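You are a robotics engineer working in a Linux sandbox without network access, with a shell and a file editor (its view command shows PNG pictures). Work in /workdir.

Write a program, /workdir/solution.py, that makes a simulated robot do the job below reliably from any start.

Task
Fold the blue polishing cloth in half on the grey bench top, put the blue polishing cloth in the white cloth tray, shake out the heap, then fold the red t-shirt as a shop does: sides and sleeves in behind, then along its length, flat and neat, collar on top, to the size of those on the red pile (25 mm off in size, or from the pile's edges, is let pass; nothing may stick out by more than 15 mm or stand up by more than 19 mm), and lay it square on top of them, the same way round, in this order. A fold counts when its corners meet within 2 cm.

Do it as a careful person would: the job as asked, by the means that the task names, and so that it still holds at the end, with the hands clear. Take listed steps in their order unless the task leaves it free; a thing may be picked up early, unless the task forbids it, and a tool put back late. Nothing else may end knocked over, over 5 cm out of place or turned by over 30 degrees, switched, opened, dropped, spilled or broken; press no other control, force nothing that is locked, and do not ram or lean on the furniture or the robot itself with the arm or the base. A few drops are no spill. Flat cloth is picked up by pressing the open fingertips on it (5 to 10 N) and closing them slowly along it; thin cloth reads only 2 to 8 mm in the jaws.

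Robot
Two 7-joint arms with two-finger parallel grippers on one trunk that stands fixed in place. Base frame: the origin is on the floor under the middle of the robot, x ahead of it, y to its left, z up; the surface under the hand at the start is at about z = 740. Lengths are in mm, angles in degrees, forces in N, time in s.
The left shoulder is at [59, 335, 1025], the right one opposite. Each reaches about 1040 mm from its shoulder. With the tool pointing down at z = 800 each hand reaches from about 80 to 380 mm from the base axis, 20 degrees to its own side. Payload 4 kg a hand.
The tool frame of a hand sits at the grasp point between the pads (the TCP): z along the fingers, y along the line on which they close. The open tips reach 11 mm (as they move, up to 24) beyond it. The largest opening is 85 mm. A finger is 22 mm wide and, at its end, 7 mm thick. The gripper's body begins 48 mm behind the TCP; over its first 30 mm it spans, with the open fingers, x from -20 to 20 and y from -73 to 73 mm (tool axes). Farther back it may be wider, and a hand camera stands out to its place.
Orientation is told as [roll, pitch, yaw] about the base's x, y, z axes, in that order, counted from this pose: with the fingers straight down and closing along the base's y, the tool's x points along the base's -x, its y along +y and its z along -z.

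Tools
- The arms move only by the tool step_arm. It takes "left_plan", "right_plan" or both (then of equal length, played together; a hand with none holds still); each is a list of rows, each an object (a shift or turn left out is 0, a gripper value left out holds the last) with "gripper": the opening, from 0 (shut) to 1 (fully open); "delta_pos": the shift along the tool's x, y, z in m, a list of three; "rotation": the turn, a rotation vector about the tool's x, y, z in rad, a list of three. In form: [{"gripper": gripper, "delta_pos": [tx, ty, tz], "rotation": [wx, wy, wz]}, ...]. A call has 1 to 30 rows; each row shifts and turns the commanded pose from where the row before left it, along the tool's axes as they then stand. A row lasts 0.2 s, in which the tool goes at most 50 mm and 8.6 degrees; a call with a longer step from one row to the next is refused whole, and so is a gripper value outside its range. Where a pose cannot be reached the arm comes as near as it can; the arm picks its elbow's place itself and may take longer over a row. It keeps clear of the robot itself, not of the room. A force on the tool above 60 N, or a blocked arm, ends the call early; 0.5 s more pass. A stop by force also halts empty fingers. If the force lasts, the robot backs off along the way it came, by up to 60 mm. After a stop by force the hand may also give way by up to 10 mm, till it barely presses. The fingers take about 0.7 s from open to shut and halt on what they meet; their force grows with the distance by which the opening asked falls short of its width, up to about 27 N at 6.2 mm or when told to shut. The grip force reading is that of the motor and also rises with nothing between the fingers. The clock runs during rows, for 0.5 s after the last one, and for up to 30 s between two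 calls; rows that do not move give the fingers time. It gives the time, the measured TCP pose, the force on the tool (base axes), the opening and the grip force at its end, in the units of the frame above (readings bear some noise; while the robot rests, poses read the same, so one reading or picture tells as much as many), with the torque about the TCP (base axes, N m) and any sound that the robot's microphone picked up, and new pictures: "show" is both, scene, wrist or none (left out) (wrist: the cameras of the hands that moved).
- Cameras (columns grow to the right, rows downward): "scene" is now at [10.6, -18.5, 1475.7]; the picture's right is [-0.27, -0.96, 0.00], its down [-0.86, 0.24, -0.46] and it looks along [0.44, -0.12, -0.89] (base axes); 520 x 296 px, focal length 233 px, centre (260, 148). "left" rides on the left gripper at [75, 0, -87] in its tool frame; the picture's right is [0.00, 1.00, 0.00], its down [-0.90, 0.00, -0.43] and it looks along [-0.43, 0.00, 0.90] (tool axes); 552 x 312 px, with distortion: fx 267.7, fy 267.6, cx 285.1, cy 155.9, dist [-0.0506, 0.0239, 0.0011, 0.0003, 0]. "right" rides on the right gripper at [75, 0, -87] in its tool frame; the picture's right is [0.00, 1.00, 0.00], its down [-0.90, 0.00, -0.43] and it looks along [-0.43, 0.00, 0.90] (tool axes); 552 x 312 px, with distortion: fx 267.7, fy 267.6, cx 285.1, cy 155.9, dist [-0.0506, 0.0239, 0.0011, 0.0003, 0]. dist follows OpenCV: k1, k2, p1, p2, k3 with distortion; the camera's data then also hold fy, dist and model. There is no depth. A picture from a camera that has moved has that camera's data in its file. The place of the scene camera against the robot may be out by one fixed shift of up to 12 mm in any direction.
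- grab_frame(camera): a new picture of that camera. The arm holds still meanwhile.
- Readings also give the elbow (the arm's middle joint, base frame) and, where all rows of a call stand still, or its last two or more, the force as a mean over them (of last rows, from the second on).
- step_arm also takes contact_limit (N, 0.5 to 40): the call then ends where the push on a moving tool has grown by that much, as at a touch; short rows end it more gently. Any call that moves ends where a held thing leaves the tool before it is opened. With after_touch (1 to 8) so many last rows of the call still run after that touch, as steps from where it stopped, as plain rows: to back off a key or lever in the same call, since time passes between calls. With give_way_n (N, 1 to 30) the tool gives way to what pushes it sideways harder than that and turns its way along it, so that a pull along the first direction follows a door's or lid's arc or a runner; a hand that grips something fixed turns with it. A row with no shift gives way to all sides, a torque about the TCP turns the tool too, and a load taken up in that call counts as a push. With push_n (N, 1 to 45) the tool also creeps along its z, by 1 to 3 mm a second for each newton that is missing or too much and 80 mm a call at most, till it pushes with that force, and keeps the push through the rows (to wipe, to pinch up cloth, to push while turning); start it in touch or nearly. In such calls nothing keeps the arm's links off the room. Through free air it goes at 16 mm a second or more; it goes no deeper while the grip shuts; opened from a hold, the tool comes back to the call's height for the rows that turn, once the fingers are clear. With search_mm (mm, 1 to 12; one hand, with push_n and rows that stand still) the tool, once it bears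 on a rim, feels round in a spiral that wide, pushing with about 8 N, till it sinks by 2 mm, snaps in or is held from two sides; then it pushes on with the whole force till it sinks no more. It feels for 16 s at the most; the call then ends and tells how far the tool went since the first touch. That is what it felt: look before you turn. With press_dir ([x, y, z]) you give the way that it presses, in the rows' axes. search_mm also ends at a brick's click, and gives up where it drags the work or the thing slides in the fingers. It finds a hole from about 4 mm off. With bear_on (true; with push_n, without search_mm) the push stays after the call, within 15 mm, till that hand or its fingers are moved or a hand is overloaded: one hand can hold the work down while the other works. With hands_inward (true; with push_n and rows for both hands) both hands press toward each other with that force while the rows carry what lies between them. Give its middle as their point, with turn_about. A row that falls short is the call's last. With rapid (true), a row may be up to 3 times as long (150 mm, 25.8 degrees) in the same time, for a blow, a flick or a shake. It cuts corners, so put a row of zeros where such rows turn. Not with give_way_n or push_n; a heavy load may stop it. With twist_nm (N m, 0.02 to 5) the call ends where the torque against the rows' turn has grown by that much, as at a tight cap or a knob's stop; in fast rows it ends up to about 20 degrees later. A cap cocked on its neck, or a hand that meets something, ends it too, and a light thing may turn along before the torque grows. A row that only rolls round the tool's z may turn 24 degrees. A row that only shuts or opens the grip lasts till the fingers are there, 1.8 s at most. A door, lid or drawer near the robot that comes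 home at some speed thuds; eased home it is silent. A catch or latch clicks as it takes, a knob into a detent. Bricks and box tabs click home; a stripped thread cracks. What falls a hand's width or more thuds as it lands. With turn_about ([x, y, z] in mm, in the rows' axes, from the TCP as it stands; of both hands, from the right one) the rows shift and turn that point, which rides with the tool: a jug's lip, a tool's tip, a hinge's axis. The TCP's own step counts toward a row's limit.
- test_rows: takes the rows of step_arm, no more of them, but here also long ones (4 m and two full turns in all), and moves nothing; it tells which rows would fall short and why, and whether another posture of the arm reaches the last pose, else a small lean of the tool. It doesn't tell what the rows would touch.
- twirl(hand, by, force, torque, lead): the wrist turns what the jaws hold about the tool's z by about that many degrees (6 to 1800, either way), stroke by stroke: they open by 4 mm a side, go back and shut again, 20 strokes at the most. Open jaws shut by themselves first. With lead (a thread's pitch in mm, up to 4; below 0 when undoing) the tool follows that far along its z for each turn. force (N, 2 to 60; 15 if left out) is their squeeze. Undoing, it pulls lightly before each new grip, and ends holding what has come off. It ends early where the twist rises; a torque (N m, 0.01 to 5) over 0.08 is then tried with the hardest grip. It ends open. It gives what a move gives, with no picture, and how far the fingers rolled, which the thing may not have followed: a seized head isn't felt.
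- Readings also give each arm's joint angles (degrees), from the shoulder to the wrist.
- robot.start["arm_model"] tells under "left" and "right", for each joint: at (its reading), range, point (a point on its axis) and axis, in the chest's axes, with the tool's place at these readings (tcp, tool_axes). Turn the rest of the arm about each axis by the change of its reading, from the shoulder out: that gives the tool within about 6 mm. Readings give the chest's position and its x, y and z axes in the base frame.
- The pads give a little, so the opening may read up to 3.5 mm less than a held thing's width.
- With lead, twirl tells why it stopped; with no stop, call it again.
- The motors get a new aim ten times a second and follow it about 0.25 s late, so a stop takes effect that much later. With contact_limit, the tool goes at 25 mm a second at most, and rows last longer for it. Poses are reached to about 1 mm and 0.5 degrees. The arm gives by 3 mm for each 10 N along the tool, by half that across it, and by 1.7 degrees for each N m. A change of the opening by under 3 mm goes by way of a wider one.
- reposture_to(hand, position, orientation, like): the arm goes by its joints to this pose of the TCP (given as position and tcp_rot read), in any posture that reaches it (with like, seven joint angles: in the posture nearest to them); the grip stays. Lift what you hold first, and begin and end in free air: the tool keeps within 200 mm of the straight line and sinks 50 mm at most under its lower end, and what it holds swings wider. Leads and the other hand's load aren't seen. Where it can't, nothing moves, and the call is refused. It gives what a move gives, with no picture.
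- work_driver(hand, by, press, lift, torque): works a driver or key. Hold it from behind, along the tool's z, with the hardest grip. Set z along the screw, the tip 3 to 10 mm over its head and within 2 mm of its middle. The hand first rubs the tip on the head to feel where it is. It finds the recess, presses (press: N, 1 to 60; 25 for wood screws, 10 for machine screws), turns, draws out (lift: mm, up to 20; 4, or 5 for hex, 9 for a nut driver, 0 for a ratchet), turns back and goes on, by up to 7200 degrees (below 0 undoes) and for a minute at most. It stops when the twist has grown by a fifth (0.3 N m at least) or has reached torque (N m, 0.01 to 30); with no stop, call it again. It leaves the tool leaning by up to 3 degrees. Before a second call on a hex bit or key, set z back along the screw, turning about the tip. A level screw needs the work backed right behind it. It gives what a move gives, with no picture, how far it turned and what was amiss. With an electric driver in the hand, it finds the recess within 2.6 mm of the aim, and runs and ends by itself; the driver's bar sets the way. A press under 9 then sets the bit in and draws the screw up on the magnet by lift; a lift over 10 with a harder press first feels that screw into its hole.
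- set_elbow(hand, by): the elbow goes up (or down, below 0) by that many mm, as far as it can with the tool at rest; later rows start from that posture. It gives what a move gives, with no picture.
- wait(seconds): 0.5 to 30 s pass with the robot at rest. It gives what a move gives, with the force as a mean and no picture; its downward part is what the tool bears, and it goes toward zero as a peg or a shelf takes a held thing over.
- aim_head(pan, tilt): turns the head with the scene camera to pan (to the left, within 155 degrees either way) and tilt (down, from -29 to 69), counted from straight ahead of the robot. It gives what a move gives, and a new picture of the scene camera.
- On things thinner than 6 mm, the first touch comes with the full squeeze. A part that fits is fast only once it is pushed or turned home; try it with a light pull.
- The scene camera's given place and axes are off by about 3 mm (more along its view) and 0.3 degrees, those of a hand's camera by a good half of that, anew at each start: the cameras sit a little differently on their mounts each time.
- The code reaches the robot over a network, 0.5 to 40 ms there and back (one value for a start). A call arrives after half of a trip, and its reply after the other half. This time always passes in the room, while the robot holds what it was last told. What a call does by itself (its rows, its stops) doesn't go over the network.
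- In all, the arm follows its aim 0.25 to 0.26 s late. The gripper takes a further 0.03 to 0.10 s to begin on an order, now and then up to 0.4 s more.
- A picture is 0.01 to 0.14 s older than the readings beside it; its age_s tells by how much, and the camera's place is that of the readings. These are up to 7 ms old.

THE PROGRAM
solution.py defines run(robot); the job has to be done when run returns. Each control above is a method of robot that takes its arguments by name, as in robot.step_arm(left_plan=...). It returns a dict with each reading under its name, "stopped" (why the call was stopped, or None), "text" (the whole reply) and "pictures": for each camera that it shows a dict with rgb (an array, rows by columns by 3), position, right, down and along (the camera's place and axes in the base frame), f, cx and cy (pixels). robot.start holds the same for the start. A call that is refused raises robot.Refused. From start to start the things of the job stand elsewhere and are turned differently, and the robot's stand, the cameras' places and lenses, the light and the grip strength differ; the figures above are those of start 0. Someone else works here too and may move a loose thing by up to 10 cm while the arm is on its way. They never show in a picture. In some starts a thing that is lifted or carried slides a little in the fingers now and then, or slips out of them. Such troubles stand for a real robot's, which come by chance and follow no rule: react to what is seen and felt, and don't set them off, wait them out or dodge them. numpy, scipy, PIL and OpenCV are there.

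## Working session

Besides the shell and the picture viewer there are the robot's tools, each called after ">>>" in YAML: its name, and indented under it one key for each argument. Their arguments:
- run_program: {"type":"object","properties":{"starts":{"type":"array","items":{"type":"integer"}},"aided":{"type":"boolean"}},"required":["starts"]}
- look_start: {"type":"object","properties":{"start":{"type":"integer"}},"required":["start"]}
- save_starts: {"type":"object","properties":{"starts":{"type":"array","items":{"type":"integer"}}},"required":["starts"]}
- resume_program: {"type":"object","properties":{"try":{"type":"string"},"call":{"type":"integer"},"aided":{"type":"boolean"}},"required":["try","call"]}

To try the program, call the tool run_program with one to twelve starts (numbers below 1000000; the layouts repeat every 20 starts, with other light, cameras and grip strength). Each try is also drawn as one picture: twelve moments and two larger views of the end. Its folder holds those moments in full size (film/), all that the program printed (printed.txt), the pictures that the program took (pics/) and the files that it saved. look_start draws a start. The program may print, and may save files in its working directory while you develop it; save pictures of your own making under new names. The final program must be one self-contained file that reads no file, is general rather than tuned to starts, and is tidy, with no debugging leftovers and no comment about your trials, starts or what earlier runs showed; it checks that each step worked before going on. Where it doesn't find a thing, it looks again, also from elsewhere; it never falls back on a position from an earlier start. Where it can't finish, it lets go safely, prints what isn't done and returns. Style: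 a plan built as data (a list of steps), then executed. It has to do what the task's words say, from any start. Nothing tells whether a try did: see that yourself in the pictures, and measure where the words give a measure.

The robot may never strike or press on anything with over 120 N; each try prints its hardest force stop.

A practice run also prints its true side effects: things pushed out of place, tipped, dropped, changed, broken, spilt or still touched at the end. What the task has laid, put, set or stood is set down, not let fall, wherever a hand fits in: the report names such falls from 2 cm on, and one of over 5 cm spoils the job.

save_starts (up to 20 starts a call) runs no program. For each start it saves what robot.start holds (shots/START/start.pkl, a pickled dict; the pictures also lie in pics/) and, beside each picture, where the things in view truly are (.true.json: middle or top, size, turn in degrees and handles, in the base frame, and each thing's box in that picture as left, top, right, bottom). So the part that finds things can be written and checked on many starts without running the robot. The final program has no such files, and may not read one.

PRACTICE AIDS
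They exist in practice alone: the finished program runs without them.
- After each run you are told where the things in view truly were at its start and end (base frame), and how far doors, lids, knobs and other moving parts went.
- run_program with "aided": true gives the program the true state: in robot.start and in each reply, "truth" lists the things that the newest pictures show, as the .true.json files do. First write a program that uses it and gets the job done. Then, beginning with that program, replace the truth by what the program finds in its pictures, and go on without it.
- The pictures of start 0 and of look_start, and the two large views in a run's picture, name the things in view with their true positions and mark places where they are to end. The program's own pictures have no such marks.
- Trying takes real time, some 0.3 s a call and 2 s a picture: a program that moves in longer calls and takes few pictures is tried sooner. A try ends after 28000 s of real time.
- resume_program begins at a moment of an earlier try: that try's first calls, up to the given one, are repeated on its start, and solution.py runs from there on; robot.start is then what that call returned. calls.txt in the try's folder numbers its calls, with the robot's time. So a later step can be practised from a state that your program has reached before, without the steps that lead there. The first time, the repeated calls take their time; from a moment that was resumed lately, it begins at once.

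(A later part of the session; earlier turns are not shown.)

```bash
cd /workdir; cat src/c_vision.py src/d_skills.py
```

```text
# ---------------------------------------------------------------- seeing

CELL = 2.0
GRID = np.stack(np.meshgrid(np.arange(BENCH_NEAR - 60, BENCH_FAR + 40, CELL),
                            np.arange(BENCH_RIGHT, BENCH_LEFT + 40, CELL), [0.0], indexing="ij"), -1)[:, :, 0]
ON_BENCH = (GRID[..., 0] > BENCH_NEAR) & (GRID[..., 0] < BENCH_FAR) & (GRID[..., 1] < BENCH_LEFT)


def disc(radius):
    size = 2 * int(radius / CELL) + 1
    return cv2.getStructuringElement(cv2.MORPH_ELLIPSE, (size, size))


def opened(mask, radius):
    return cv2.morphologyEx(mask.astype(np.uint8), cv2.MORPH_OPEN, disc(radius)) > 0


def closed(mask, radius):
    return cv2.morphologyEx(mask.astype(np.uint8), cv2.MORPH_CLOSE, disc(radius)) > 0


def sample(field, points):
    """The values of a map of the bench at these points."""
    index = (np.asarray(points)[..., :2] - GRID[0, 0, :2]) / CELL
    return ndimage.map_coordinates(field, np.moveaxis(index, -1, 0), output=float, order=1, mode="nearest")


def reddish(colour):
    r, g, b = np.moveaxis(colour, -1, 0)
    return (r - g - np.maximum(0, g - b)) / (r + g + 0.1) > 0.15


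def bluish(colour):
    r, _, b = np.moveaxis(colour, -1, 0)
    return (b - r) / (b + r + 0.1) > 0.17


class Picture:
    """A camera picture with its colours told against the bench's grey and the robot masked out."""

    def __init__(self, data, arms, camera, shift=(0, 0, 0)):
        self.axes = np.array([data["right"], data["down"], data["along"]], float)
        self.position = vec(*data["position"]) + vec(*shift) @ self.axes
        self.focal = vec(data["f"], data.get("fy") or data["f"])
        self.centre = vec(data["cx"], data["cy"])
        self.dist = np.zeros(5) if data.get("dist") is None else vec(*data["dist"])
        self.trust = 1.0 if camera in HANDS else 0.1
        rgb = np.asarray(data["rgb"], np.float32)
        self.clear = self.unhidden(rgb.shape[:2], arms, camera)
        pixels = self.project(GRID[::5, ::5] + BENCH_Z * UP)
        colours = self.warp(rgb, pixels)[(self.warp(self.clear, pixels) > 0) & ON_BENCH[::5, ::5]]
        r, g, b = colours.T
        greys = colours[(g > 50) & (r > 0.87 * g) & (r < 1.5 * g) & (b > 0.65 * g)]
        self.colour = rgb / (np.median(greys, 0) if len(greys) > 10 else np.float32([128, 128, 118]))

    def project(self, points):
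        local = (points - self.position) @ self.axes.T
        x, y = np.moveaxis(local[..., :2] / np.maximum(local[..., 2:], 1.0), -1, 0)
        k1, k2, p1, p2, k3 = self.dist
        r2 = np.minimum(x * x + y * y, 3.0)
        k = 1 + r2 * (k1 + r2 * (k2 + r2 * k3)) + 2 * p1 * np.clip(y, -2, 2) + 2 * p2 * np.clip(x, -2, 2)
        pixels = np.stack([x * k + p2 * r2, y * k + p1 * r2], -1) * self.focal + self.centre
        return np.clip(pixels, -9999, 9999).astype(np.float32)

    @staticmethod
    def warp(image, pixels):
        return cv2.remap(image, pixels, None, cv2.INTER_LINEAR)

    def unhidden(self, size, arms, camera):
        """Per pixel 0 where the robot may be in the way, rising to 1 away from it and from the border."""
        free = np.pad(np.ones((size[0] - 2, size[1] - 2), np.uint8), 1)
        for h in HANDS:
            half = min(WIDE, arms.opening(h)) / 2
            for side in (1, -1):
                finger = [(x * across_x, side * y, z) for across_x in (1, -1) for x, y, z in (
                    (13, half - 3, tip_reach(2 * half) + 2), (13, half + 10, tip_reach(2 * half) + 2),
                    (15, half - 3, -30), (20, half + 34, -32), (24, 76, -75), (24, half - 3, -75))]
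                points = arms.position(h) + np.array(finger) @ arms.axes(h).T
                if ((points - self.position) @ self.axes[2]).min() > 5:
                    hull = cv2.convexHull(self.project(points).astype(np.int32))
                    cv2.fillConvexPoly(free, hull, 0)
                    cv2.polylines(free, [hull], True, 0, 2 if h == camera else 8)
            for p, radius in zip(arms.chain[h].spheres(arms.joints(h)), Chain.RADII[:10 if h == camera else None]):
                depth = (p - self.position) @ self.axes[2]
                if depth > max(radius, 0.4 * norm(p - self.position)):
                    reach = self.focal[0] * (radius + 22) * norm(p - self.position) / depth ** 2
                    cv2.circle(free, self.project(p).astype(int).tolist(), int(reach), 0, -1)
        return np.minimum(cv2.distanceTransform(free, cv2.DIST_L2, 3) / 8, 1) ** 2


class TopView:
    """Pictures joined into one map of the level at height z; the sharpest view of a place counts most."""

    def __init__(self, pictures, z):
        self.z = z
        points = GRID + z * UP
        total, weight = np.full(GRID.shape, 1e-14), np.full(GRID.shape[:2], 1e-14)
        for picture in pictures:
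            pixels = picture.project(points)
            sharpness = picture.focal[0] * (picture.position[2] - z) / ((points - picture.position) ** 2).sum(-1)
            w = picture.trust * picture.warp(picture.clear, pixels) * sharpness ** 6
            total += w[..., None] * picture.warp(picture.colour, pixels)
            weight += w
        self.seen = weight > 1e-12
        self.colour = total / weight[..., None]
        self.red, self.blue, self.light = reddish(self.colour), bluish(self.colour), self.colour.min(-1)

    def patches(self, mask, least_area):
        """The connected parts of a mask, largest first."""
        labels, _ = ndimage.label(opened(mask, 2))
        sizes = np.bincount(labels.ravel())[1:] * CELL ** 2
        return [Patch(labels == i + 1, self.z) for i in np.argsort(-sizes) if sizes[i] >= least_area]


class Patch:
    """A connected region of a top view, with its holes filled."""

    def __init__(self, mask, z):
        self.solid = mask
        self.mask = ndimage.binary_fill_holes(mask)
        self.cells = GRID[self.mask] + z * UP
        self.centre = self.cells.mean(0)
        self.area = len(self.cells) * CELL ** 2
        contour = max(cv2.findContours(self.mask.astype(np.uint8), cv2.RETR_EXTERNAL, cv2.CHAIN_APPROX_NONE)[0], key=len)
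        self.edge = GRID[contour[:, 0, 1], contour[:, 0, 0]] + z * UP

    def corners(self, tolerance):
        """The corners of the convex hull, in order round it."""
        hull = cv2.approxPolyDP(cv2.convexHull(self.edge[:, :2].astype(np.float32)), tolerance, True)
        return [at(p, self.centre[2]) for p in hull[:, 0]]

    def farthest_from(self, p):
        return self.edge[np.argmax(np.linalg.norm((self.edge - p)[:, :2], axis=1))]

    def farthest_along(self, way):
        return self.edge[np.argmax(self.edge @ way)]

    def inside(self, tip, depth):
        """The point that far in from a tip of the outline."""
        near = self.cells[np.linalg.norm(self.cells - tip, axis=1) < 50]
        return tip + depth * flat(near.mean(0) - tip)

    def crossing(self, p, way):
        """Where a line from the inner point p along way leaves the patch."""
        points = at(p) + np.arange(900)[:, None] * way
        steps = np.argmax(sample(self.mask, points) < 0.5)
        if steps == 0:
            raise Failed("the cloth does not lie as it should")
        return points[steps]

    def box(self, way=AHEAD):
        """The rectangle along which most of the outline runs, its length taken on the axis nearest to way."""
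        centre, _, angle = cv2.minAreaRect(self.edge[:, :2].astype(np.float32))
        way = toward(heading(way) + wrap(angle - heading(way), 90))
        first = Box(at(centre, self.centre[2]), way, np.ptp(self.edge @ way), np.ptp(self.edge @ across(way)))
        fit = optimize.least_squares(lambda v: first.changed(*v).outside(self.edge), np.zeros(5),
                                     loss="soft_l1", f_scale=2.0)
        return first.changed(*fit.x).changed(0, 0, 0, CELL, CELL)


class Box:
    """A level rectangle: its length runs along way, its width across it."""

    def __init__(self, centre, way, length, width):
        self.centre, self.way, self.length, self.width = centre, way, length, width

    def changed(self, x, y, angle, longer, wider):
        return Box(self.centre + vec(x, y, 0), toward(heading(self.way) + angle), self.length + longer, self.width + wider)

    def point(self, along, left):
        return self.centre + along * self.way + left * across(self.way)

    def local(self, points):
        return (points - self.centre) @ np.c_[self.way, across(self.way)]

    def extents(self, points):
        """The least and the greatest of the points' places along and across the rectangle."""
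        return np.array([self.local(points).min(0), self.local(points).max(0)])

    def outside(self, points):
        """How far points lie beyond the rectangle; below 0 inside it."""
        return (np.abs(self.local(points)) - vec(self.length, self.width) / 2).max(-1)


# The upper outline of the t-shirt: mm from its middle line, and mm below the collar's corners.
YOKE = np.array([[0, 23], [25, 21], [48, 13], [68, 0], [86, 12], [140, 31], [210, 58], [360, 150]], float)


def yoke_drop(side):
    return np.interp(np.abs(side), *YOKE.T)


def find_neck(patch, angles, reach=150.0):
    """Where the outline is most like a neck between two shoulders: its mean error in mm, and a frame
    with its centre between the collar's corners and its way pointing out of the neck."""
    depth = CELL * (ndimage.distance_transform_edt(patch.mask) - ndimage.distance_transform_edt(~patch.mask))
    side = np.r_[np.arange(-reach, reach + 1, 10), np.arange(-75, 76, 10)]
    drop = yoke_drop(side)

    def errors(x, y, angle):
        c, s = np.cos(np.radians(angle)), np.sin(np.radians(angle))
        return sample(depth, np.stack([x - drop * c - side * s, y - drop * s + side * c], -1))

    fits = []
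    for angle in angles:
        centres = patch.edge[::2] + YOKE[0, 1] * toward(angle)
        error = np.abs(errors(centres[:, :1], centres[:, 1:2], angle)).mean(1)
        error[sample(depth, centres - 90 * toward(angle)) < 30] = np.inf
        fits.append((error.min(), *centres[error.argmin(), :2], angle))
    fits = [optimize.least_squares(lambda v: errors(*v), fit[1:], loss="soft_l1", f_scale=2.0) for fit in sorted(fits)[:4]]
    best = min(fits, key=lambda fit: fit.cost)
    return np.abs(best.fun).mean(), Box(at(best.x), toward(best.x[2]), 0.0, 0.0)


# ---------------------------------------------------------------- handling

CAMERA_PLACE = vec(75, 0, -87)
CAMERA_AIM = 15.0
Grip = namedtuple("Grip", "p R opening slide", defaults=(0.0,))


class Hands(Arms):
    """Looking, and taking up, laying and letting go of cloth."""

    def __init__(self, robot):
        super().__init__(robot)
        self.camera_shift = {camera: np.zeros(3) for camera in HANDS + ("scene",)}

    def snap(self, *cameras):
        return [Picture(self.call("grab_frame", camera=c)["pictures"][c], self, c, self.camera_shift[c])
                for c in cameras]

    def view_pose(self, h, p, distance, azimuth=None, slant=0.0):
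        """The pose that has p in the middle of what the hand's camera sees past the fingers."""
        point = CAMERA_PLACE + distance * (turn(LEFT, -CAMERA_AIM) @ UP)
        R = self.reaching(h, p, azimuth, CAMERA_AIM + slant, point)
        return p - R @ point, R, WIDE

    def look(self, **poses):
        self.begin([leg(**poses)], self.HALVES[:1])
        return self.snap(*poses)

    def gripping(self, h, p, closing, tilt=0.0):
        """Tool axes at p whose fingers close along a given level line."""
        out = heading(p - self.chain[h].shoulder)
        return self.reaching(h, p, out + wrap(heading(closing) + 90 - out, 180), tilt)

    def edge_grip(self, h, edge, inward, depth, opening, roll):
        """One finger stays depth inside an edge of the cloth while the other sweeps the edge up to it."""
        R = self.giving(h, edge, aim(heading(inward) + 90), inward, roll)
        sweep = opening / 2 * np.cos(np.radians(roll)) * inward
        return Grip(edge + depth * inward - sweep, R, opening, sweep)

    def leaning(self, h, points):
        """The tilt that keeps a hand's wrist from under the other arm when they work at these points."""
        line = np.linspace(self.chain[OTHER[h]].shoulder, points[OTHER[h]], 20)
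        return float(np.interp(np.linalg.norm((line - points[h])[:, :2], axis=1).min(), (80, 300), (48, 0)))

    def holding(self, h, p, tilt, azimuth=None, yaw=None):
        """The pose with shut fingertips at p, leaning along azimuth and turned as if it had leant along yaw."""
        azimuth = heading(p - self.chain[h].shoulder) if azimuth is None else azimuth
        return tips_at(p, self.reaching(h, p, azimuth, tilt) @ turn(UP, 0 if yaw is None else azimuth - yaw))

    def stretched(self, centre, offset, tilt, speed=48.0):
        return leg(speed, **{h: self.holding(h, centre + SIDE[h] * offset, tilt) for h in HANDS})

    def lifting(self, patch, tips, inset, top, tilt):
        """Grips at two tips of a cloth, legs that lift them to either side of top, and how far from it they end."""
        points = {h: at(patch.inside(p, inset)) for h, p in zip(HANDS, sorted(tips, key=lambda p: -p[1]))}
        grips = {h: Grip(p, self.reaching(h, p, None, self.leaning(h, points)), 44) for h, p in points.items()}
        middle, half = (points["left"] + points["right"]) / 2, (points["left"] - points["right"]) / 2
        angle, slack = wrap(heading(half) - 90), min(norm(half), 320)
        legs = [self.stretched(mix(middle, top, s), toward(90 + angle * (1 - s)) * mix(norm(half), slack, s),
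                               mix(25, tilt, s)) for s in (0.25, 0.5, 0.75, 1.0)]
        return grips, legs, slack

    def rolled(self, h, p, R, way, lean):
        """The axes R rolled till the fingers point toward way by lean, or as far as the arm can."""
        def cost(axes):
            return abs(np.degrees(np.arctan2(axes[:, 2] @ way, -axes[2, 2])) - lean) + self.awkwardness(h, p, axes)

        return min((turn(across(way), -angle) @ R for angle in range(-30, 100, 3)), key=cost)

    def giving(self, h, p, R, way, lean):
        """The axes R rolled toward way by lean. Where that does not reach p, the roll gives before the tilt."""
        def axes(v):
            return turn(across(way), -v[0]) @ R @ turn(LEFT, v[1])

        def cost(v):
            return np.hypot(0.3 * (v[0] - lean), v[1]) + self.awkwardness(h, p, axes(v))

        first = vec(lean, 0)
        return axes(first if cost(first) == 0 else optimize.minimize(
            cost, first, method="Nelder-Mead", tol=0.3, options={"initial_simplex": first + 20 * np.eye(3, 2)}).x)

    def laying(self, grips, places, way, length, drag, spare=25.0):
        """Legs that lift cloth till it hangs and lay it, moving along way, with the grips ending at places."""
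        held = {h: g.p + g.slide for h, g in grips.items()}
        yaw = turn(UP, heading(places["left"] - places["right"]) - heading(held["left"] - held["right"]))
        top = places["left"][2] + length + spare
        start = {h: p - (length + drag) * way + (length + 4) * UP for h, p in places.items()}

        def poses(points, lean, height=None):
            return {h: tips_at(at(p, height or p[2]), self.rolled(h, p, yaw @ grips[h].R, -way, lean))
                    for h, p in points.items()}

        return [leg(30, **{h: tips_at(at(p, top), grips[h].R) for h, p in held.items()}),
                leg(30, **poses(start, 20, top)), leg(10, 3, **poses(start, 20)),
                leg(20, **poses(places, 45, places["left"][2] + 4))]

    def approach(self, grips):
        above = {h: g.p + 80 * UP - 60 * g.R[:, 2] for h, g in grips.items()}
        return [leg(**{h: tips_at(p, self.nearest(h, p, grips[h].R), WIDE) for h, p in above.items()}),
                leg(35, **{h: tips_at(g.p + 14 * UP, g.R, g.opening) for h, g in grips.items()}),
                leg(7, **{h: tips_at(g.p, g.R, g.opening) for h, g in grips.items()})]

    def press(self, hands, force):
        for _ in range(6):
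            lack = {h: force - self.force(h)[2] for h in hands}
            if max(map(abs, lack.values())) < 2:
                break
            self.move(leg(**{h: self.shifted(h, -np.clip(0.6 * lack[h], -6, 4) * UP) for h in hands}))

    def stroke(self, grips, first, last):
        """Slides the fingertips along the bench, from one share of their grips' opening to another."""
        def place(g, share, rub=0.0):
            return tips_at(rub * flat(g.R[:, 0]) - share * g.slide, g.R, share * g.opening)[0]

        shares = np.linspace(first, last, int(max(g.opening for g in grips.values()) / 5) + 1)[1:]
        rows = [leg(**{h: self.shifted(h, place(g, s, 0.55 * (-1) ** i) - place(g, first), s * g.opening)
                       for h, g in grips.items()}) for i, s in enumerate(shares)]
        self.move(*rows, rows[-1])

    def pinch(self, grips, then, unmoved=None, force=7.0):
        """Presses the open fingertips on cloth and shuts them along it. The legs in then are to follow."""
        legs = self.approach(grips)
        self.begin(legs + then)
        if unmoved and not unmoved(self.snap(*grips), [g.p for g in grips.values()]):
            raise Failed("the cloth is no longer where it was seen")
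        self.move(legs[1])
        for h in grips:
            self.pose[h] = (self.position(h), *self.pose[h][1:])
        self.move(legs[2])
        self.press(grips, force)
        self.stroke(grips, 1, 0)
        self.expect_held(grips)

    def expect_held(self, hands):
        for h in hands:
            if not self.holds(h):
                raise Failed(f"the {h} hand holds nothing")

    def carry(self, *legs, **options):
        self.move(*legs, **options)
        self.expect_held(legs[0]["poses"])

    @staticmethod
    def shaking(poses):
        """Rapid legs that flick the hands up and down from the wrist."""
        up = {}
        for h, (p, R, opening) in poses.items():
            raised = turn(across(R[:, 2]), -21) @ R
            up[h] = (p + Chain.TOOL * (raised - R)[:, 2], raised, opening)
        return [leg(75, **up), leg(75, **poses), leg(**poses)] * 2

    def release(self, ways, opening=30.0):
        """Opens the hands and draws each off the cloth along its way."""
        poses = {h: (self.tips(h), self.pose[h][1]) for h in ways}

        def away(distance, height):
            return {h: tips_at(p + distance * ways[h] + height * UP, R, opening) for h, (p, R) in poses.items()}

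        clear = {h: (p + 25 * ways[h] + 160 * UP, R) for h, (p, R) in poses.items()}
        self.go(leg(rows=2, **away(0, 0.5)), leg(10, **away(22, 8)), leg(25, **away(30, 55)),
                leg(**{h: tips_at(p, self.nearest(h, p, R), opening) for h, (p, R) in clear.items()}))

    def let_go(self):
        """Sets down whatever is held, well inside the bench's edges, and takes the hands clear."""
        for _ in range(3):
            shut = [h for h in HANDS if self.pose[h][2] == 0]
            if not any(self.holds(h) and self.tips(h)[2] > BENCH_Z + 70 for h in shut):
                break
            middle = np.mean([self.tips(h) for h in shut], 0)
            shift = at(np.clip(middle[:2], (420, -150), (700, 150)) - middle[:2], 0)
            places = {h: self.tips(h) + shift * (h in shut) for h in HANDS}
            inward = {h: tips_at(places[h], self.nearest(h, places[h], self.pose[h][1])) for h in shut}
            down = {h: self.holding(h, np.minimum(places[h], (760, 320, BENCH_Z + 60)), self.leaning(h, places))
                    for h in shut}
            if not self.go(leg(**inward), leg(**down)):
                break
        self.go(leg(rows=3, **{h: self.shifted(h, UP, 50.0) for h in HANDS}))
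        self.go(leg(**{h: self.shifted(h, max(1, BENCH_Z + 200 - self.pose[h][0][2]) * UP) for h in HANDS}))
```

```bash
cd /workdir; cat src/e_job.py src/f_cloth.py src/h_plan.py
```

```text
# ---------------------------------------------------------------- the job

TRAY_LENGTH, TRAY_WIDTH, TRAY_FLOOR_Z, TRAY_RIM_Z = 320.0, 200.0, 744.0, 765.0
PILE_Z = 784.0
WORK_Y = 75.0
TIME_ALLOWED = 3300.0


def still_there(patch, colour, tolerance=9.0):
    """A check on fresh pictures that the outline of a patch has not moved."""
    def check(pictures, points):
        view = TopView(pictures, patch.centre[2])
        near = view.seen & np.any([np.linalg.norm((GRID - p)[..., :2], axis=-1) < 110 for p in points], 0)
        return not opened(near & (getattr(view, colour) ^ patch.solid), tolerance).any()
    return check


def fit_rim(view, floor):
    """The tray's rectangle, moved from that of its floor onto the bright line of its rim."""
    ridge = np.clip(view.light - ndimage.grey_opening(view.light, 7), 0, 0.25) * ndimage.binary_erosion(view.seen)
    ridge = ndimage.gaussian_filter(ridge, 1)
    s, a, b = np.linspace(-0.9, 0.9, 30)[:, None], TRAY_LENGTH / 2 - 1, TRAY_WIDTH / 2 - 1
    shifts = np.array(list(itertools.product(range(-24, 25, 2), range(-24, 25, 2), [0])))
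    fits = []
    for angle in range(-8, 9):
        box = Box(floor.centre, turn(UP, angle) @ floor.way, TRAY_LENGTH, TRAY_WIDTH)
        rim = np.vstack([box.point(*p) for p in ((a * s, b), (a * s, -b), (a, b * s), (-a, b * s))])
        score = sample(ridge, rim + shifts[:, None]).sum(1)
        fits.append((score.max(), box.changed(*shifts[score.argmax(), :2], 0, 0, 0)))
    return max(fits, key=lambda fit: fit[0])[1]


class Bench(Hands):
    """Finds the things on the bench."""

    def __init__(self, robot):
        super().__init__(robot)
        self.pile = self.pile_extents = self.tray = self.tray_home = self.cloth = self.shirt = self.view = None

    def time_left(self):
        return TIME_ALLOWED - self.last["t"]

    def mind_time(self):
        if self.time_left() < 0:
            raise Failed("it takes too long")

    def watching(self, h):
        return self.view_pose(h, vec(540, WORK_Y + 175 * SIDE[h], BENCH_Z), 590, -80 * SIDE[h], 22)

    def overview(self):
        return self.look(**{h: self.watching(h) for h in HANDS}) + self.snap("scene")

    def close_up(self, h, p, distance, azimuth=None):
        other = OTHER[h]
        self.begin([leg(**{h: self.view_pose(h, p, distance, azimuth), other: self.watching(other)})], self.HALVES[:1])
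        return self.snap(h)

    def search(self, what, finder, pictures=None):
        """What finder makes of the pictures; if nothing, it looks again from other places."""
        looks = [self.overview,
                 lambda: self.close_up("right", vec(600, -520, BENCH_Z), 620, 0) + self.snap("left", "scene"),
                 lambda: self.close_up("left", vec(620, 200, BENCH_Z), 620, 0) + self.snap("right", "scene")]
        for look in ([lambda: pictures] if pictures else []) + looks:
            found = finder(look())
            if found is not None:
                return found
        raise Failed(f"the {what} is not to be seen")

    def see_pile(self, z):
        """The outline of the top of the pile, taken to be at that height, and the cells of its print."""
        def finder(pictures):
            view = TopView(pictures, z)
            found = [(p, GRID[p.mask & (view.light > 1.1)]) for p in view.patches(closed(view.red, 8), 45000)
                     if (norm(p.centre - self.pile.centre) < 160 if self.pile else p.area < 130000)]
            return max(found, key=lambda f: len(f[1]), default=None)

        centre = self.pile.centre if self.pile else self.search("pile", finder)[0].centre
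        for _ in range(2):
            patch, printed = self.search("pile", finder, self.close_up("right", centre + 15 * AHEAD, 560, 0))
            if norm((patch.centre - centre)[:2]) < 35:
                break
            centre = patch.centre
        return patch, printed

    def find_pile(self):
        patch, printed = self.see_pile(PILE_Z)
        self.pile = patch.box(flat(patch.centre - printed.mean(0)) if len(printed) else AHEAD)
        self.pile_extents = self.pile.extents(patch.edge)

    def find_tray(self, pictures=None):
        def finder(pictures):
            view = TopView(pictures, TRAY_FLOOR_Z)
            found = []
            for level, load in itertools.product(np.arange(1.1, 1.6, 0.07), (False, view.blue)):
                for patch in view.patches(closed((view.light > level) | load, 6) & ON_BENCH, 9000)[:3]:
                    hull = np.zeros(patch.mask.shape, np.uint8)
                    cv2.fillConvexPoly(hull, cv2.convexHull(cv2.findNonZero(patch.mask.astype(np.uint8))), 1)
                    whole = Patch(hull > 0, TRAY_FLOOR_Z)
                    box = whole.box(LEFT)
                    if box.length < box.width:
                        box = Box(box.centre, across(box.way), box.width, box.length)
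                    found.append((abs(box.length - TRAY_LENGTH + 16) + abs(box.width - TRAY_WIDTH + 16)
                                  + 4 * np.abs(box.outside(whole.edge)).mean(), box))
            error, box = min(found, key=lambda f: f[0], default=(np.inf, None))
            return fit_rim(TopView(pictures, TRAY_RIM_Z), box) if error < 65 else None

        self.tray = self.search("tray", finder, pictures)
        return self.tray

    def find_cloth(self, pictures=None, z=BENCH_Z + 2):
        def finder(pictures):
            view = TopView(pictures, z)
            return next(iter(view.patches(view.blue & ON_BENCH, 6000)), None)

        return self.search("blue cloth", finder, pictures)

    def find_shirt(self, pictures=None, z=BENCH_Z + 4):
        def finder(pictures):
            self.view = TopView(pictures, z)
            shadow = self.pile.changed(20, -40, 0, 90, 130)
            return next(iter(self.view.patches(self.view.red & (shadow.outside(GRID) > 0), 12000)), None)

        return self.search("red t-shirt", finder, pictures)

    def find_things(self):
        self.call("aim_head", pan=-5, tilt=50)
        self.find_pile()
        pictures = self.overview()
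        self.find_tray(pictures)
        self.cloth = self.find_cloth(pictures)


CLOTH_SIZE = 250.0
FOLD_PLACE = vec(725, 170, BENCH_Z)
OPEN_PLACE = vec(745, 150, BENCH_Z)
TRAY_ROUTE = [Box(vec(x, y, TRAY_FLOOR_Z), LEFT, TRAY_LENGTH, TRAY_WIDTH)
              for x, y in ((490, 220), (760, 200), (820, 100), (875, -100), (875, -570))]


def middle_line(cloth):
    """The left and right ends of the cloth's middle line if the near or the far half lies open, else None."""
    way, found = cloth.box().way, []
    for end in (1, -1):
        corners = np.array([at(cloth.farthest_along(end * way + side * across(way))) for side in (1, -1)])
        inward = end * across(unit(corners[0] - corners[1]))
        half = Box(corners.mean(0) + 100 * inward, inward, 200, norm(corners[0] - corners[1]))
        rim = cloth.edge[half.local(cloth.edge)[:, 0] < 35]
        if -22 < half.width - CLOTH_SIZE < 12 and np.abs(half.outside(rim)).max() < 17:
            found.append(corners + CLOTH_SIZE / 2 * inward)
    return np.mean(found, 0) if found and cloth.area > 0.7 * CLOTH_SIZE ** 2 else None


def lies_halved(cloth):
    """Whether the outline is that of the cloth folded along the robot's y, corner on corner."""
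    box = cloth.box()
    edge = box.local(cloth.edge)
    return (abs(box.length - CLOTH_SIZE / 2) < 11 and abs(box.width - CLOTH_SIZE) < 12
            and np.ptp(edge[edge[:, 0] > 25, 1]) < CLOTH_SIZE + 10 and np.abs(box.outside(cloth.edge)).max() < 12)


class ClothJob(Bench):
    """The polishing cloth and its tray."""

    def __init__(self, robot):
        super().__init__(robot)
        self.scoop_depths = itertools.cycle((17.5, 20, 16, 22))

    def true_up_camera(self):
        """Looks at the cloth with the left camera turned either way round: half the difference is its error."""
        seen, p = [], at((min(self.cloth.centre[0], 600), self.cloth.centre[1]))
        for azimuth in (-90, 90):
            pictures = self.close_up("left", p, 460, azimuth)
            seen.append(self.find_cloth(pictures))
        shift = pictures[0].axes @ (seen[0].centre - seen[1].centre) / 2
        log("RESULT camera", *shift[:2], *((seen[0].centre + seen[1].centre)[:2] / 2), seen[0].area / seen[1].area * 100)
        if norm(shift) < 7 and abs(seen[0].area / seen[1].area - 1) < 0.02:
            self.camera_shift["left"] += shift

    def inspect_cloth(self, p):
        self.cloth = self.find_cloth(self.close_up("left", p, 450, 0))
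        if norm((self.cloth.centre - p)[:2]) > 35:
            self.cloth = self.find_cloth(self.close_up("left", self.cloth.centre, 480, 0))
        return self.cloth

    def halve(self, cloth, ends):
        """Lifts the cloth by its middle line, so that the halves hang together, and lays it down like that."""
        line, half = unit(ends[0] - ends[1]), norm(ends[0] - ends[1]) / 2 - 20
        points = {h: ends.mean(0) + SIDE[h] * half * line - 0.7 * across(line) for h in HANDS}
        grips = {h: Grip(p, self.reaching(h, p, heading(line)), 33) for h, p in points.items()}
        places = {h: FOLD_PLACE + 12 * AHEAD + SIDE[h] * half * LEFT for h in HANDS}
        legs = self.laying(grips, places, -AHEAD, CLOTH_SIZE / 2 - 18, 25)
        self.pinch(grips, legs, still_there(cloth, "blue"), 8)
        self.carry(*legs)
        self.release({h: -0.5 * AHEAD for h in HANDS}, 24)

    def lay_by_edge(self, cloth, tips):
        """Hangs the cloth from the ends of an edge and lays it down again. Returns where they end."""
        grips, legs, half = self.lifting(cloth, tips, 26, OPEN_PLACE + 290 * UP, 50)
        way = np.sign((cloth.centre - tips[0]) @ across(grips["left"].p - grips["right"].p)) * AHEAD
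        legs += [self.stretched(OPEN_PLACE + along * way + height * UP, half * LEFT, tilt, 25)
                 for along, height, tilt in ((-145, 285, 50), (-145, 240, 50), (110, 7, 30))]
        self.pinch(grips, legs)
        self.carry(*legs)
        ends = [self.tips(h) for h in HANDS]
        self.release({h: 0.6 * SIDE[h] * LEFT + 0.6 * way for h in HANDS}, 44)
        return ends

    def lay_by_tip(self, cloth, tip):
        """Hangs the cloth from a tip, shakes it and lays it down again. Returns where that tip ends."""
        p, end = at(cloth.inside(tip, 18)), OPEN_PLACE + vec(40, -150, 8)
        R = self.gripping("left", p, p - tip)
        legs = [leg(left=tips_at(p + 200 * UP, R)), leg(left=self.holding("left", end + vec(0, 400, 400), 55))]
        shake, lay = self.shaking(legs[-1]["poses"]), leg(30, left=self.holding("left", end, 30))
        self.pinch({"left": Grip(p, R, 44)}, legs + shake + [lay])
        self.carry(*legs)
        self.carry(*shake, rapid=True)
        self.carry(lay)
        self.release({"left": -LEFT}, 44)
        return [end]

    def open_cloth(self, cloth, ends, gained):
        """Hangs a rumpled cloth from what is most like a true edge, or from a tip if that has not helped."""
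        tips = cloth.corners(9)
        ways = [flat(b - a) for a, b in zip(tips[-1:] + tips, tips)]
        flaws = vec(*(40 * abs(a @ b) + 500 * (abs(self.tray.outside(cloth.inside(p, 18))) < 32)
                      for p, a, b in zip(tips, ways, ways[1:] + ways)))
        stale = vec(*(any(norm(p - end) < 70 for end in ends) for p in tips))
        costs = flaws + stale * (40 if len(ends) == 2 else -20)
        cost, i = min((costs[i] + costs[i - 1] + 1.5 * abs(norm(tips[i] - tips[i - 1]) - CLOTH_SIZE), i)
                      for i in range(len(tips)))
        if cost < 110 and (len(ends) == 1 or gained or cloth.area > 0.68 * CLOTH_SIZE ** 2):
            return self.lay_by_edge(cloth, (tips[i], tips[i - 1]))
        out = np.linalg.norm(tips - cloth.centre, axis=1)
        return self.lay_by_tip(cloth, tips[np.argmax(out - flaws / 2 - 100 * stale)])

    def fold_cloth(self):
        """Folds the cloth; if it is rumpled or out of reach, it is first hung and laid open."""
        cloth = before = self.inspect_cloth(self.cloth.centre)
        ends = []
        for _ in range(16):
            self.mind_time()
            if lies_halved(cloth):
                return
            line = middle_line(cloth)
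            log("RESULT cloth", line is not None, cloth.area / 625)
            if line is not None and 560 < line[:, 0].max() < 800:
                self.halve(cloth, line)
                ends = []
            else:
                ends = self.open_cloth(cloth, ends, cloth.area > before.area + 3000)
            before, cloth = cloth, self.inspect_cloth(OPEN_PLACE + 10 * AHEAD if ends else FOLD_PLACE + 60 * AHEAD)
        raise Failed("the blue cloth does not come to lie folded")

    def stowed(self):
        return self.tray.outside(self.cloth.edge).max() < -5 and lies_halved(self.cloth)

    def check_stowed(self):
        pictures = self.close_up("left", self.tray.centre, 420, 0)
        self.find_tray(pictures)
        self.cloth = self.find_cloth(pictures, TRAY_FLOOR_Z + 3)
        log("RESULT stowed", lies_halved(self.cloth), self.tray.outside(self.cloth.edge).max())
        if not self.stowed():
            raise Failed("the blue cloth does not lie folded in the tray")

    def stow_cloth(self):
        """Scoops up the cloth's fold and draws the cloth over the rim into the tray."""
        tray, cloth = self.tray, self.inspect_cloth(self.cloth.centre)
        if self.stowed():
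            return
        box = cloth.box()
        half, depth = box.width / 2 - 28, next(self.scoop_depths)
        grips = {h: self.edge_grip(h, cloth.crossing(box.point(0, SIDE[h] * half), -box.way), box.way, depth, 44, 33)
                 for h in HANDS}
        inward = -across(tray.way)

        def both(back, height, speed):
            tips = {h: tray.point(SIDE[h] * half, box.length / 2 - 8 - back) + height * UP for h in HANDS}
            return leg(speed, **{h: tips_at(p, self.giving(h, p, aim(heading(tray.way)), inward, 30)) for h, p in tips.items()})

        legs = [leg(15, **{h: tips_at(g.p + g.slide + 45 * UP - 35 * box.way, g.R) for h, g in grips.items()}),
                both(150, 60, 30), both(45, 45, 25), both(0, 5, 15)]
        self.pinch(grips, legs, still_there(cloth, "blue"), 4)
        log("RESULT edge", self.opening("left"), self.opening("right"))
        self.carry(*legs)
        self.release({h: -0.5 * inward for h in HANDS}, 16)

    def tray_is_at(self, place):
        seen = self.tray
        for _ in range(2):
            before, seen = seen, self.find_tray(self.close_up("right", seen.centre, 400))
            if norm(seen.centre - before.centre) < 40:
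                break
        return norm(seen.centre - place.centre) < 22 and abs(wrap(heading(seen.way) - heading(place.way))) < 8

    def slide_tray(self, route, tilt):
        """Takes the tray by the rim at its right end and slides it along what is left of the route."""
        def holding(box, opening=0.0, height=0.0):
            rim = at(box.point(3 - TRAY_LENGTH / 2, 0), TRAY_FLOOR_Z + 5 + height)
            R = aim(heading(box.way) - 90, tilt)
            return tips_at(rim, self.nearest("right", rim, R) if height > 50 else R, opening)

        for _ in range(3):
            there, tray = self.tray_is_at(route[-1]), self.tray
            if there:
                return
            legs = [leg(right=holding(tray, 32, 130), left=self.watching("left")),
                    leg(30, right=holding(tray, 32, 25)), leg(5, right=holding(tray, 32))]
            first = np.argmin([norm(box.centre - tray.centre) for box in route])
            slide = [leg(35, right=holding(box)) for box in route[first:]]
            self.begin(legs + slide)
            self.move(legs[1])
            if self.go(legs[2], contact_limit=10.0) and not self.arrived(legs[2]["poses"], 8):
                raise Failed("the tray is no longer where it was seen")
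            self.carry(leg(rows=3, right=holding(tray)))
            self.tray_home = self.tray_home or tray
            self.carry(*slide)
            self.release({"right": 0 * UP}, 26)
            self.tray = route[-1]
        raise Failed("the tray does not come to its place")

    def fetch_tray(self):
        self.slide_tray(TRAY_ROUTE[:1], 14)

    def park_tray(self):
        self.slide_tray(TRAY_ROUTE[1:], 40)

    def return_tray(self):
        if self.tray_home and self.tray.centre[0] > TRAY_ROUTE[0].centre[0] + 100:
            self.slide_tray(TRAY_ROUTE[::-1], 40)
        if self.tray_home:
            self.slide_tray([self.tray_home], 14)


# ---------------------------------------------------------------- the plan

# After a failure the hands let go and the work goes back by so many steps, as often as tries allows.
Step = namedtuple("Step", "task actions back tries", defaults=(0, 6))

PLAN = [
    Step("find the cloth, the tray and the pile", [ShirtJob.find_things, ShirtJob.true_up_camera], 0, 3),
    Step("fold the blue cloth in half", [ShirtJob.fold_cloth]),
    Step("put the blue cloth in the tray", [ShirtJob.fetch_tray, ShirtJob.stow_cloth, ShirtJob.check_stowed], 1),
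    Step("slide the tray aside to make room", [ShirtJob.park_tray]),
    Step("shake out the heap", [ShirtJob.shake_out], 0, 12),
    Step("lay the t-shirt flat and face up", [ShirtJob.turn_face_up, ShirtJob.lay_flat], 1, 10),
    Step("fold its sides and sleeves in behind", [ShirtJob.fold_far_side, ShirtJob.fold_near_side], 2),
    Step("see that it is as wide as the pile", [ShirtJob.check_strip], 3),
    Step("fold it along its length and lay it on the pile", [ShirtJob.stack], 1),
    Step("pat it flat and see that it lies neat and square",
         [ShirtJob.smooth_packet, ShirtJob.check_square, ShirtJob.check_flat], 5, 4),
    Step("slide the tray back to its place", [ShirtJob.return_tray, ShirtJob.check_stowed], 0, 3),
]


def attempt(job, actions):
    """Runs the actions. Returns what went wrong, if anything did."""
    try:
        for action in actions:
            log("STEP", action.__name__, _N[0])
            action(job)
    except (Failed, job.robot.Refused) as trouble:
        log("RESULT FAILED", action.__name__, trouble)
        return str(trouble) or "the robot refused a move"
    return None


def run(robot):
    job, failures, i = ShirtJob(robot), [0] * len(PLAN), 0
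    while i < len(PLAN):
        step = PLAN[i]
        trouble = attempt(job, step.actions)
        if not trouble:
            i += 1
            continue
        print(f"Could not {step.task}: {trouble}.")
        attempt(job, [ShirtJob.let_go])
        failures[i] += 1
        if failures[i] >= step.tries or job.time_left() < 150 * step.back:
            remaining = PLAN[i:] if attempt(job, [ShirtJob.return_tray]) else PLAN[i:-1] or PLAN[2:3]
            attempt(job, [ShirtJob.let_go])
            print("Not done:", "; ".join(rest.task for rest in remaining))
            return
        i -= step.back
    print("The job is done.")
```

```bash
cd /workdir; diff src_019/g_shirt.py src/g_shirt.py; diff src_019/h_plan.py src/h_plan.py; cat dev/e14.py dev/dbg.py dev/sum.sh dev/dry.sh dev/pv.py
```

```text
5c5,6
< TO_THE_RIGHT = range(-125, -64, 5)
---
> TURNING_OVER = vec(480, -190, BENCH_Z + 650), vec(510, 130, BENCH_Z + 6)
> TO_THE_RIGHT, TO_THE_LEFT = range(-125, -64, 5), range(55, 116, 5)
8d8
< ANY_DRAW, ODD_DRAW = (718, 722, 710, 700, 690), (670, np.inf, 0)
23c23,24
<         top, end = vec(865, 490, BENCH_Z + 830), vec(345, -240, BENCH_Z + 10)
---
>         top, end = vec(820, 415, BENCH_Z + 830), vec(325, -280, BENCH_Z + 10)
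>         end[1] += max(0, 100 - self.pile.outside(end))
25,26c26,27
<                 leg(left=self.holding("left", vec(600, (p[1] + 450) / 2, BENCH_Z + 620), 60)),
<                 leg(left=self.holding("left", vec(720, 420, top[2]), 80, 0)),
---
>                 leg(left=self.holding("left", vec(600, (p[1] + 300) / 2, BENCH_Z + 620), 60)),
>                 leg(left=self.holding("left", vec(690, 320, top[2]), 80, 0)),
28c29
<                 leg(20, left=self.holding("left", at(mix(top, end, 0.18), BENCH_Z + 700), 70)),
---
>                 leg(20, left=self.holding("left", at(mix(top, end, 0.13), BENCH_Z + 700), 70)),
32,33c33,35
<         self.carry(*legs[:4])
<         self.carry(*legs[4:])
---
>         self.carry(*legs[:3])
>         self.carry(*legs[3:5])
>         self.carry(*legs[5:])
69c71
<                 leg(right=self.holding("right", vec(600, 230, p[2] + 620), 65)),
---
>                 leg(right=self.holding("right", vec(620, 200, p[2] + 620), 65)),
70a73
>         self.begin([leg(left=self.watching("left"))], self.HALVES[:1])
78c81
<         """The point of the outline on a shoulder or the top of a sleeve, that far left of the shirt's middle line."""
---
>         """The point of the outline on a shoulder, that far left of the shirt's middle line."""
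82c85
<     def untangle(self, tip, spans):
---
>     def untangle(self, tip):
84c87
<         for count, enough in enumerate(spans):
---
>         for count, enough in enumerate((718, 722, 710, 700, 690)):
100c103
<         """Hangs and shakes the heap by its farthest tips until it lies face up with its neck and shoulders open."""
---
>         """Hangs and shakes the heap by its farthest tips until it lies with its neck and shoulders open."""
104,106c107,109
<         tip, spans = self.shirt.farthest_from(self.shirt.centre), ANY_DRAW
<         for angle in itertools.cycle((0, 40, -40)):
<             tips = self.untangle(tip, spans)
---
>         tip = self.shirt.farthest_from(self.shirt.centre)
>         for angle in itertools.cycle((95, 0, 95, -40)):
>             tips = self.untangle(tip)
111,113c114,115
<             if error > min(5.2, shirt.area / 42000) or shirt.area < 160000 or not 28 < abs(heading(self.neck.way)) < 58:
<                 tip, spans = shirt.farthest_along(toward(angle)), ANY_DRAW
<             elif self.face_up():
---
>             slant = heading(self.neck.way)
>             if error < min(5.2, shirt.area / 42000) and shirt.area > 160000 and 28 < abs(slant) < 58:
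115,117c117
<             else:
<                 # Every draw turns the shirt over; after one from this sleeve it falls face up.
<                 tip, spans = self.on_seam(V["sleeve"]), ODD_DRAW
---
>             tip = shirt.farthest_along(toward(np.sign(slant) * angle))
130,131c130,131
<     def spread(self):
<         """Hangs the shirt by its shoulders, draws them apart and lays it across the bench, collar to the right."""
---
>     def spread(self, hang, laid):
>         """Hangs the shirt by its shoulders, draws them apart and lays it across the bench, from hang to laid."""
133c133,135
<         grips = {h: self.shoulder_grip(h, points, turn(UP, 15 * SIDE[h]) @ neck.way) for h in HANDS}
---
>         # With the collar to the left, the left wrist needs a lead to get through the half turn.
>         skew = {"left": 45 if heading(neck.way) > 60 else 15, "right": -15}
>         grips = {h: self.shoulder_grip(h, points, turn(UP, skew[h]) @ neck.way) for h in HANDS}
136c138,139
<         line = heading(LAID - HANG) + 90
---
>         way = flat(laid - hang)
>         line = wrap(heading(way) + 90, 180)
148,149c151,152
<         over, low = vec(490, 130, HANG[2]), HANG - 125 * UP
<         halfway = mix(over, HANG, 0.5)
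---
>         over, low = vec(490, 130, hang[2]), at(hang, BENCH_Z + min(525, 0.9 * way @ (laid - hang)))
>         halfway = mix(over, hang, 0.5)
152,155c155,158
<             hang = [both(mix(over, HANG, 0.8), 1, 70, wider, 30), both(HANG, 1, 70, wider, 15)]
<             return hang + [{**hang[-1], "rows": 3}], [
<                 both(low, 1, 65, wider, 25), both(mix(low, LAID, 0.2) + 40 * UP, 1, 55, wider, 25),
<                 both(mix(low, LAID, 0.6), 1, 25, wider, 35), both(LAID, 1, 0, wider - 8, 35)]
---
>             out = [both(mix(over, hang, 0.8), 1, 70, wider, 30), both(hang, 1, 70, wider, 15)]
>             return out + [{**out[-1], "rows": 3}], [
>                 both(low, 1, 65, wider, 25), both(mix(low, laid, 0.2) + 40 * UP, 1, 55, wider, 25),
>                 both(mix(low, laid, 0.6), 1, 25, wider, 35), both(laid, 1, 0, wider - 8, 35)]
158c161,162
<         lift += [both(mix(middle, over, s), 0.7 * s * s, 70 * s, 0) for s in (0.35, 0.6, 0.8, 1.0)]
---
>         lift += [both(mix(middle, over, s), max(0.7 * s * s, 1 - mix(180, 40, s) / max(angle, 1)), 70 * s, 0)
>                  for s in (0.35, 0.6, 0.8, 1.0)]
169c173
<         self.release({h: -0.7 * LEFT + 0.3 * SIDE[h] * AHEAD for h in HANDS}, 40)
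---
>         self.release({h: 0.7 * way + 0.3 * SIDE[h] * AHEAD for h in HANDS}, 40)
185a190,199
>     def turn_face_up(self):
>         """A shirt that lies face down is laid the other way, so that the hands can change shoulders."""
>         if not self.face_up():
>             self.spread(*TURNING_OVER)
>             self.shirt = self.find_shirt()
>             error, self.neck = find_neck(self.shirt, TO_THE_LEFT)
>             log("RESULT turned", error, heading(self.neck.way), self.face_up(), self.shirt.area / 1000)
>             if error > 5.2 or not self.face_up():
>                 raise Failed("the t-shirt does not come to lie face up")
> 
187c201
<         """Spreads the shirt by its shoulders till it lies smooth and face up."""
---
>         """Spreads the shirt by its shoulders till it lies smooth, with its collar to the right."""
189c203
<             self.spread()
---
>             self.spread(HANG, LAID)
339c353
<         if height > 47:
---
>         if height > 44:
14c14
<     Step("lay the t-shirt flat", [ShirtJob.lay_flat], 1),
---
>     Step("lay the t-shirt flat and face up", [ShirtJob.turn_face_up, ShirtJob.lay_flat], 1, 10),

_v = start_no() % 12

def log_side(j, picture):
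    a, z = np.meshgrid(np.arange(-200, 200, 400 / 350), np.arange(865, 770, -.5))
    P = j.pile.centre * (1, 1, 0) + a[..., None] * j.pile.way + z[..., None] * UP
    im = np.clip(picture.warp(picture.colour, picture.project(P)) * 120, 0, 255).astype(np.uint8)[..., ::-1].copy()
    im[10::20, ::6] = (0, 255, 0)
    cv2.imwrite(f"side{_N[0]}.jpg", im, [1, 97])

LIMIT = 4500
Bench.time_left = lambda j: 9999 if time.time() - _T0 < LIMIT else -1
def check(j):
    for f in (j.check_square, j.check_flat):
        try: f()
        except Failed as e: pass
def X(j):
    rows = np.linspace(10, j.pile.length / 2 - 35, 5)
    j.pat([(a, 90, 22) for a in rows] + [(a, 25, 28) for a in rows[::-1]] + [(a, -65, 50) for a in rows])
def Y(j):
    pile = j.pile
    R = j.reaching("right", pile.centre, heading(pile.way))
    def over(a, l, height, speed=48.0):
        p = pile.point(a, l) + height * UP
        return leg(speed, right=tips_at(p, j.nearest("right", p, R), 30))
    a = pile.length / 2 - 42
    places = [(a, 103, 11, 2), (a, -103, 9, 0)]
    j.begin([leg(left=j.watching("left"), **over(a, 103, 160)["poses"])] + [over(a, l, 15) for a, l, _, _ in places])
    for a, l, da, dl in places:
        j.move(over(a, l, 62), over(a, l, 16, 17))
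        j.move(over(a + da, l + dl, 16, 4))
        j.move(over(a + da, l + dl, 62, 25))
    j.move(over(a, l, 160))
PLAN[9] = PLAN[9]._replace(actions=[ShirtJob.smooth_packet, check, [X, Y][_v % 2], check, [Y, X][_v % 2], ShirtJob.check_square, ShirtJob.check_flat])


# ================================================================ development aids
import os, re, time, pickle, traceback
np.set_printoptions(precision=0, suppress=True, linewidth=200)
_T0 = time.time()
TRUTH = {}
_N = [0]
def log(*a):
    with open("log.txt", "a") as f: print(*[round(x, 1) if isinstance(x, float) else x for x in a], file=f)
def start_no():
    m = re.search(r"start(\d+)", os.getcwd())
    return int(m.group(1)) if m else 0
def _s(x): return str(np.round(np.array(x)).astype(int).tolist()).replace(" ", "")
def _note(r):
    for t in r.get("truth") or []:
        key = t["name"]
        if "top" in t or key == "folded red t-shirt" and t["centre"][2] < 768: continue
        old, TRUTH[key] = TRUTH.get(key), t
        k = "own_corners" if "own_corners" in t else "centre"
        if old is None or np.abs(np.array(old[k]) - t[k]).max() > 2.5:
            C = np.array(t[k])
            if "blue" in key: log("   T blue gap", _s(C[0] - C[3]), _s(C[1] - C[2]), "c", _s(t["centre"]), "top", t["top_z"])
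            elif key == "red t-shirt": log("   T shirt", _s(C), "neck", _s(t["neck"]), "top", t["top_z"], "open", t["lies_open"])
            elif any(w in key for w in ("tray", "shirt")): log("   T", key, _s(C), t.get("yaw"), t.get("size"))
_call = Arms.call
def _logged(self, name, **kw):
    who = [f.name for f in traceback.extract_stack()[:-1] if f.name not in ("go", "move", "run", "<module>", "<lambda>", "look") and f.name[0] != "_"][-2:]
    try:
        r = _call(self, name, **kw)
    except Exception as e:
        log("REFUSED", name, who, e)
        raise
    _N[0] += 1
    if name != "grab_frame":
        hands = [h for h in HANDS if h + "_plan" in kw or kw.get("hand") == h]
        n = max([len(kw.get(h + "_plan", [])) for h in HANDS])
        extra = [l for l in r["text"].split("\n") if not l.startswith(("left_", "right_", "t:", "chest", "head", "pictures", "stops so far")) and "allow a turn" not in l]
        log(f"[{_N[0]} {time.time()-_T0:.0f}s t={r.get('t')}] {'/'.join(who)} {name if name != 'step_arm' else n}",
            *[f"| {h[0]} {_s(r[h+'_position'])} F{[round(v,1) for v in self.force(h).tolist()]} o{r[h+'_opening']} j{_s(r[h+'_joint angles'])}".replace(", ", ",") for h in hands],
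            *["\n    ! " + l.replace("hand out of reach, approached as far as the arm can", "short").replace("(1 is at the shoulder)", "") for l in extra])
    _note(r)
    return r
Arms.call = _logged
_init = Arms.__init__
def _init2(self, robot):
    if "arm_model" not in robot.start:
        robot.start["arm_model"] = pickle.load(open("/workdir/shots/0/start.pkl", "rb"))["arm_model"]
    _note(robot.start)
    _init(self, robot)
Arms.__init__ = _init2
_begin0 = Arms.begin
def _begin(self, *a, **k):
    c = _begin0(self, *a, **k)
    if c > float(os.environ.get("COST", 45)): log("   plan cost", round(c, 1))
    return c
Arms.begin = _begin
_search0 = Bench.search
def _search(self, what, finder, pictures=None):
    def _finder(pictures):
        z = {"pile": PILE_Z}.get(what, 744)
        name = f"v{_N[0]:03d}_{what.split()[-1].split('-')[-1]}"
        cv2.imwrite(name + ".jpg", np.clip(TopView(pictures, z).colour * 140, 0, 255).astype(np.uint8)[::-1, ::-1, ::-1], [cv2.IMWRITE_JPEG_QUALITY, 97])
        found = finder(pictures)
        b = found if isinstance(found, Box) else None if found is None else (found[0] if isinstance(found, tuple) else found).box()
        log("   see", name, *([_s(b.centre), round(heading(b.way), 1), round(b.length), round(b.width)] if b else ["NOTHING"]))
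        return found
    return _search0(self, what, _finder, pictures)
Bench.search = _search

_choose0 = Arms.choose
def _choose(self, legs, halves=Arms.HALVES):
    cost, ways = _choose0(self, legs, halves)
    if cost > 45:
        a, b = ways["left"][3], ways["right"][3]
        g = (np.linalg.norm(a[:, :, None] - b[:, None], axis=-1) - Chain.RADII[:, None] - Chain.RADII).min((1, 2))
        sh = [((x - vec(SHELF_X, SHELF_LEFT, SHELF_Z)) * vec(1, -1, 1)).min(-1) + Chain.RADII for x in (a, b)]
        log("   plan cost parts", ways["left"][0], ways["right"][0], "gap", g.min(), g.argmin(), len(g), "shelf", *[(round(s.max()), s.max(1).argmax().item()) for s in sh])
    return cost, ways
Arms.choose = _choose
#!/bin/bash
r=$1; shift
for n in "$@"; do echo -n "== $n: "; sed -n "/STEP ${FROM:-}/,\$p" /workdir/runs/${r}_start$n/log.txt | grep -E 'RESULT|! ' | grep -v 'as much as was asked' | grep -E "${G:-.}" | sed -E 's/RESULT //; s/; the commanded pose.*//; s/ +/ /g; s/([0-9]{2,})\.[0-9]/\1/g; s/, /,/g' | cut -c1-${W:-100} | tr '\n' ';'; echo; done
#!/bin/bash
# usage: dry.sh exp starts...
cd /workdir; e=$1; shift
cat src/*.py dev/dbg.py dev/$e.py > solution.py
printf '%s\n' "$@" | OMP_NUM_THREADS=1 xargs -P2 -I{} sh -c 'python dev/fake.py {} 2>&1 | tail -8'
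for n in "$@"; do echo "== $n: $(grep '^\[' /tmp/fake_start$n/log.txt | tail -1 | cut -c1-22) repost $(grep -c reposture /tmp/fake_start$n/log.txt)"; grep -v '! FAST 1[3-6]' /tmp/fake_start$n/log.txt | grep -B1 -E '! |FAILED|plan cost|NOTHING' | grep -v '^--' | sed 's/ F\[[^]]*\]//g; s/ o[0-9.]* / /g; s/ [0-9]*s t=[0-9.]*//' | cut -c1-170 | head -${LINES_MAX:-14}; done
"""packets: pv.py run starts..."""
import os,sys,glob,cv2,re,numpy as np
from mont import mont
ims=[]
for n in sys.argv[2:]:
    d=f'/workdir/runs/{sys.argv[1]}_start{n}' if ':' not in n else '/workdir/runs/%s_start%s'%tuple(n.split(':'))
    sides=sorted(glob.glob(d+'/side*.jpg')); step=''; k=0; mid=''
    for l in open(d+'/log.txt'):
        if l.startswith('STEP'): step=l.split()[1]
        if l.startswith('RESULT mid'): mid=l.split()[-1]
        m=re.match(r'\s+see (v\d+_pile) (\S+) (\S+) (\d+) (\d+)',l)
        if m and step=='stack': P=m
        if m: last=m
        if l.startswith('RESULT packet'):
            c=eval(P[2]); u,v=(538-c[1])/2,(1026-c[0])/2; s=1.7
            M=cv2.getRotationMatrix2D((u,v),-float(P[3]),s); M[:,2]+=(175-u,205-v)
            im=cv2.warpAffine(cv2.imread(f'{d}/{last[1]}.jpg'),M,(350,410),flags=cv2.INTER_CUBIC)
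            im=np.clip(im*1.35,0,255).astype(np.uint8)
            cv2.rectangle(im,(int(175-68.5*s),int(205-95*s)),(int(175+68.5*s),int(205+85*s)),(0,255,0),1)
            cv2.putText(im,f'{n} apart {mid} top {l.split()[-1]}',(3,14),0,0.5,(0,255,255),1)
            side=cv2.imread(sides[k]) if k<len(sides) else np.zeros((312,552,3),np.uint8); k+=1
            if str(k) in os.environ.get("K","123456789"): ims.append(np.vstack([im,np.clip(side[:190,:350]*1.35,0,255).astype(np.uint8)]))
mont(ims,'/workdir/pics/m.png',int(os.environ.get("C",4)))
```

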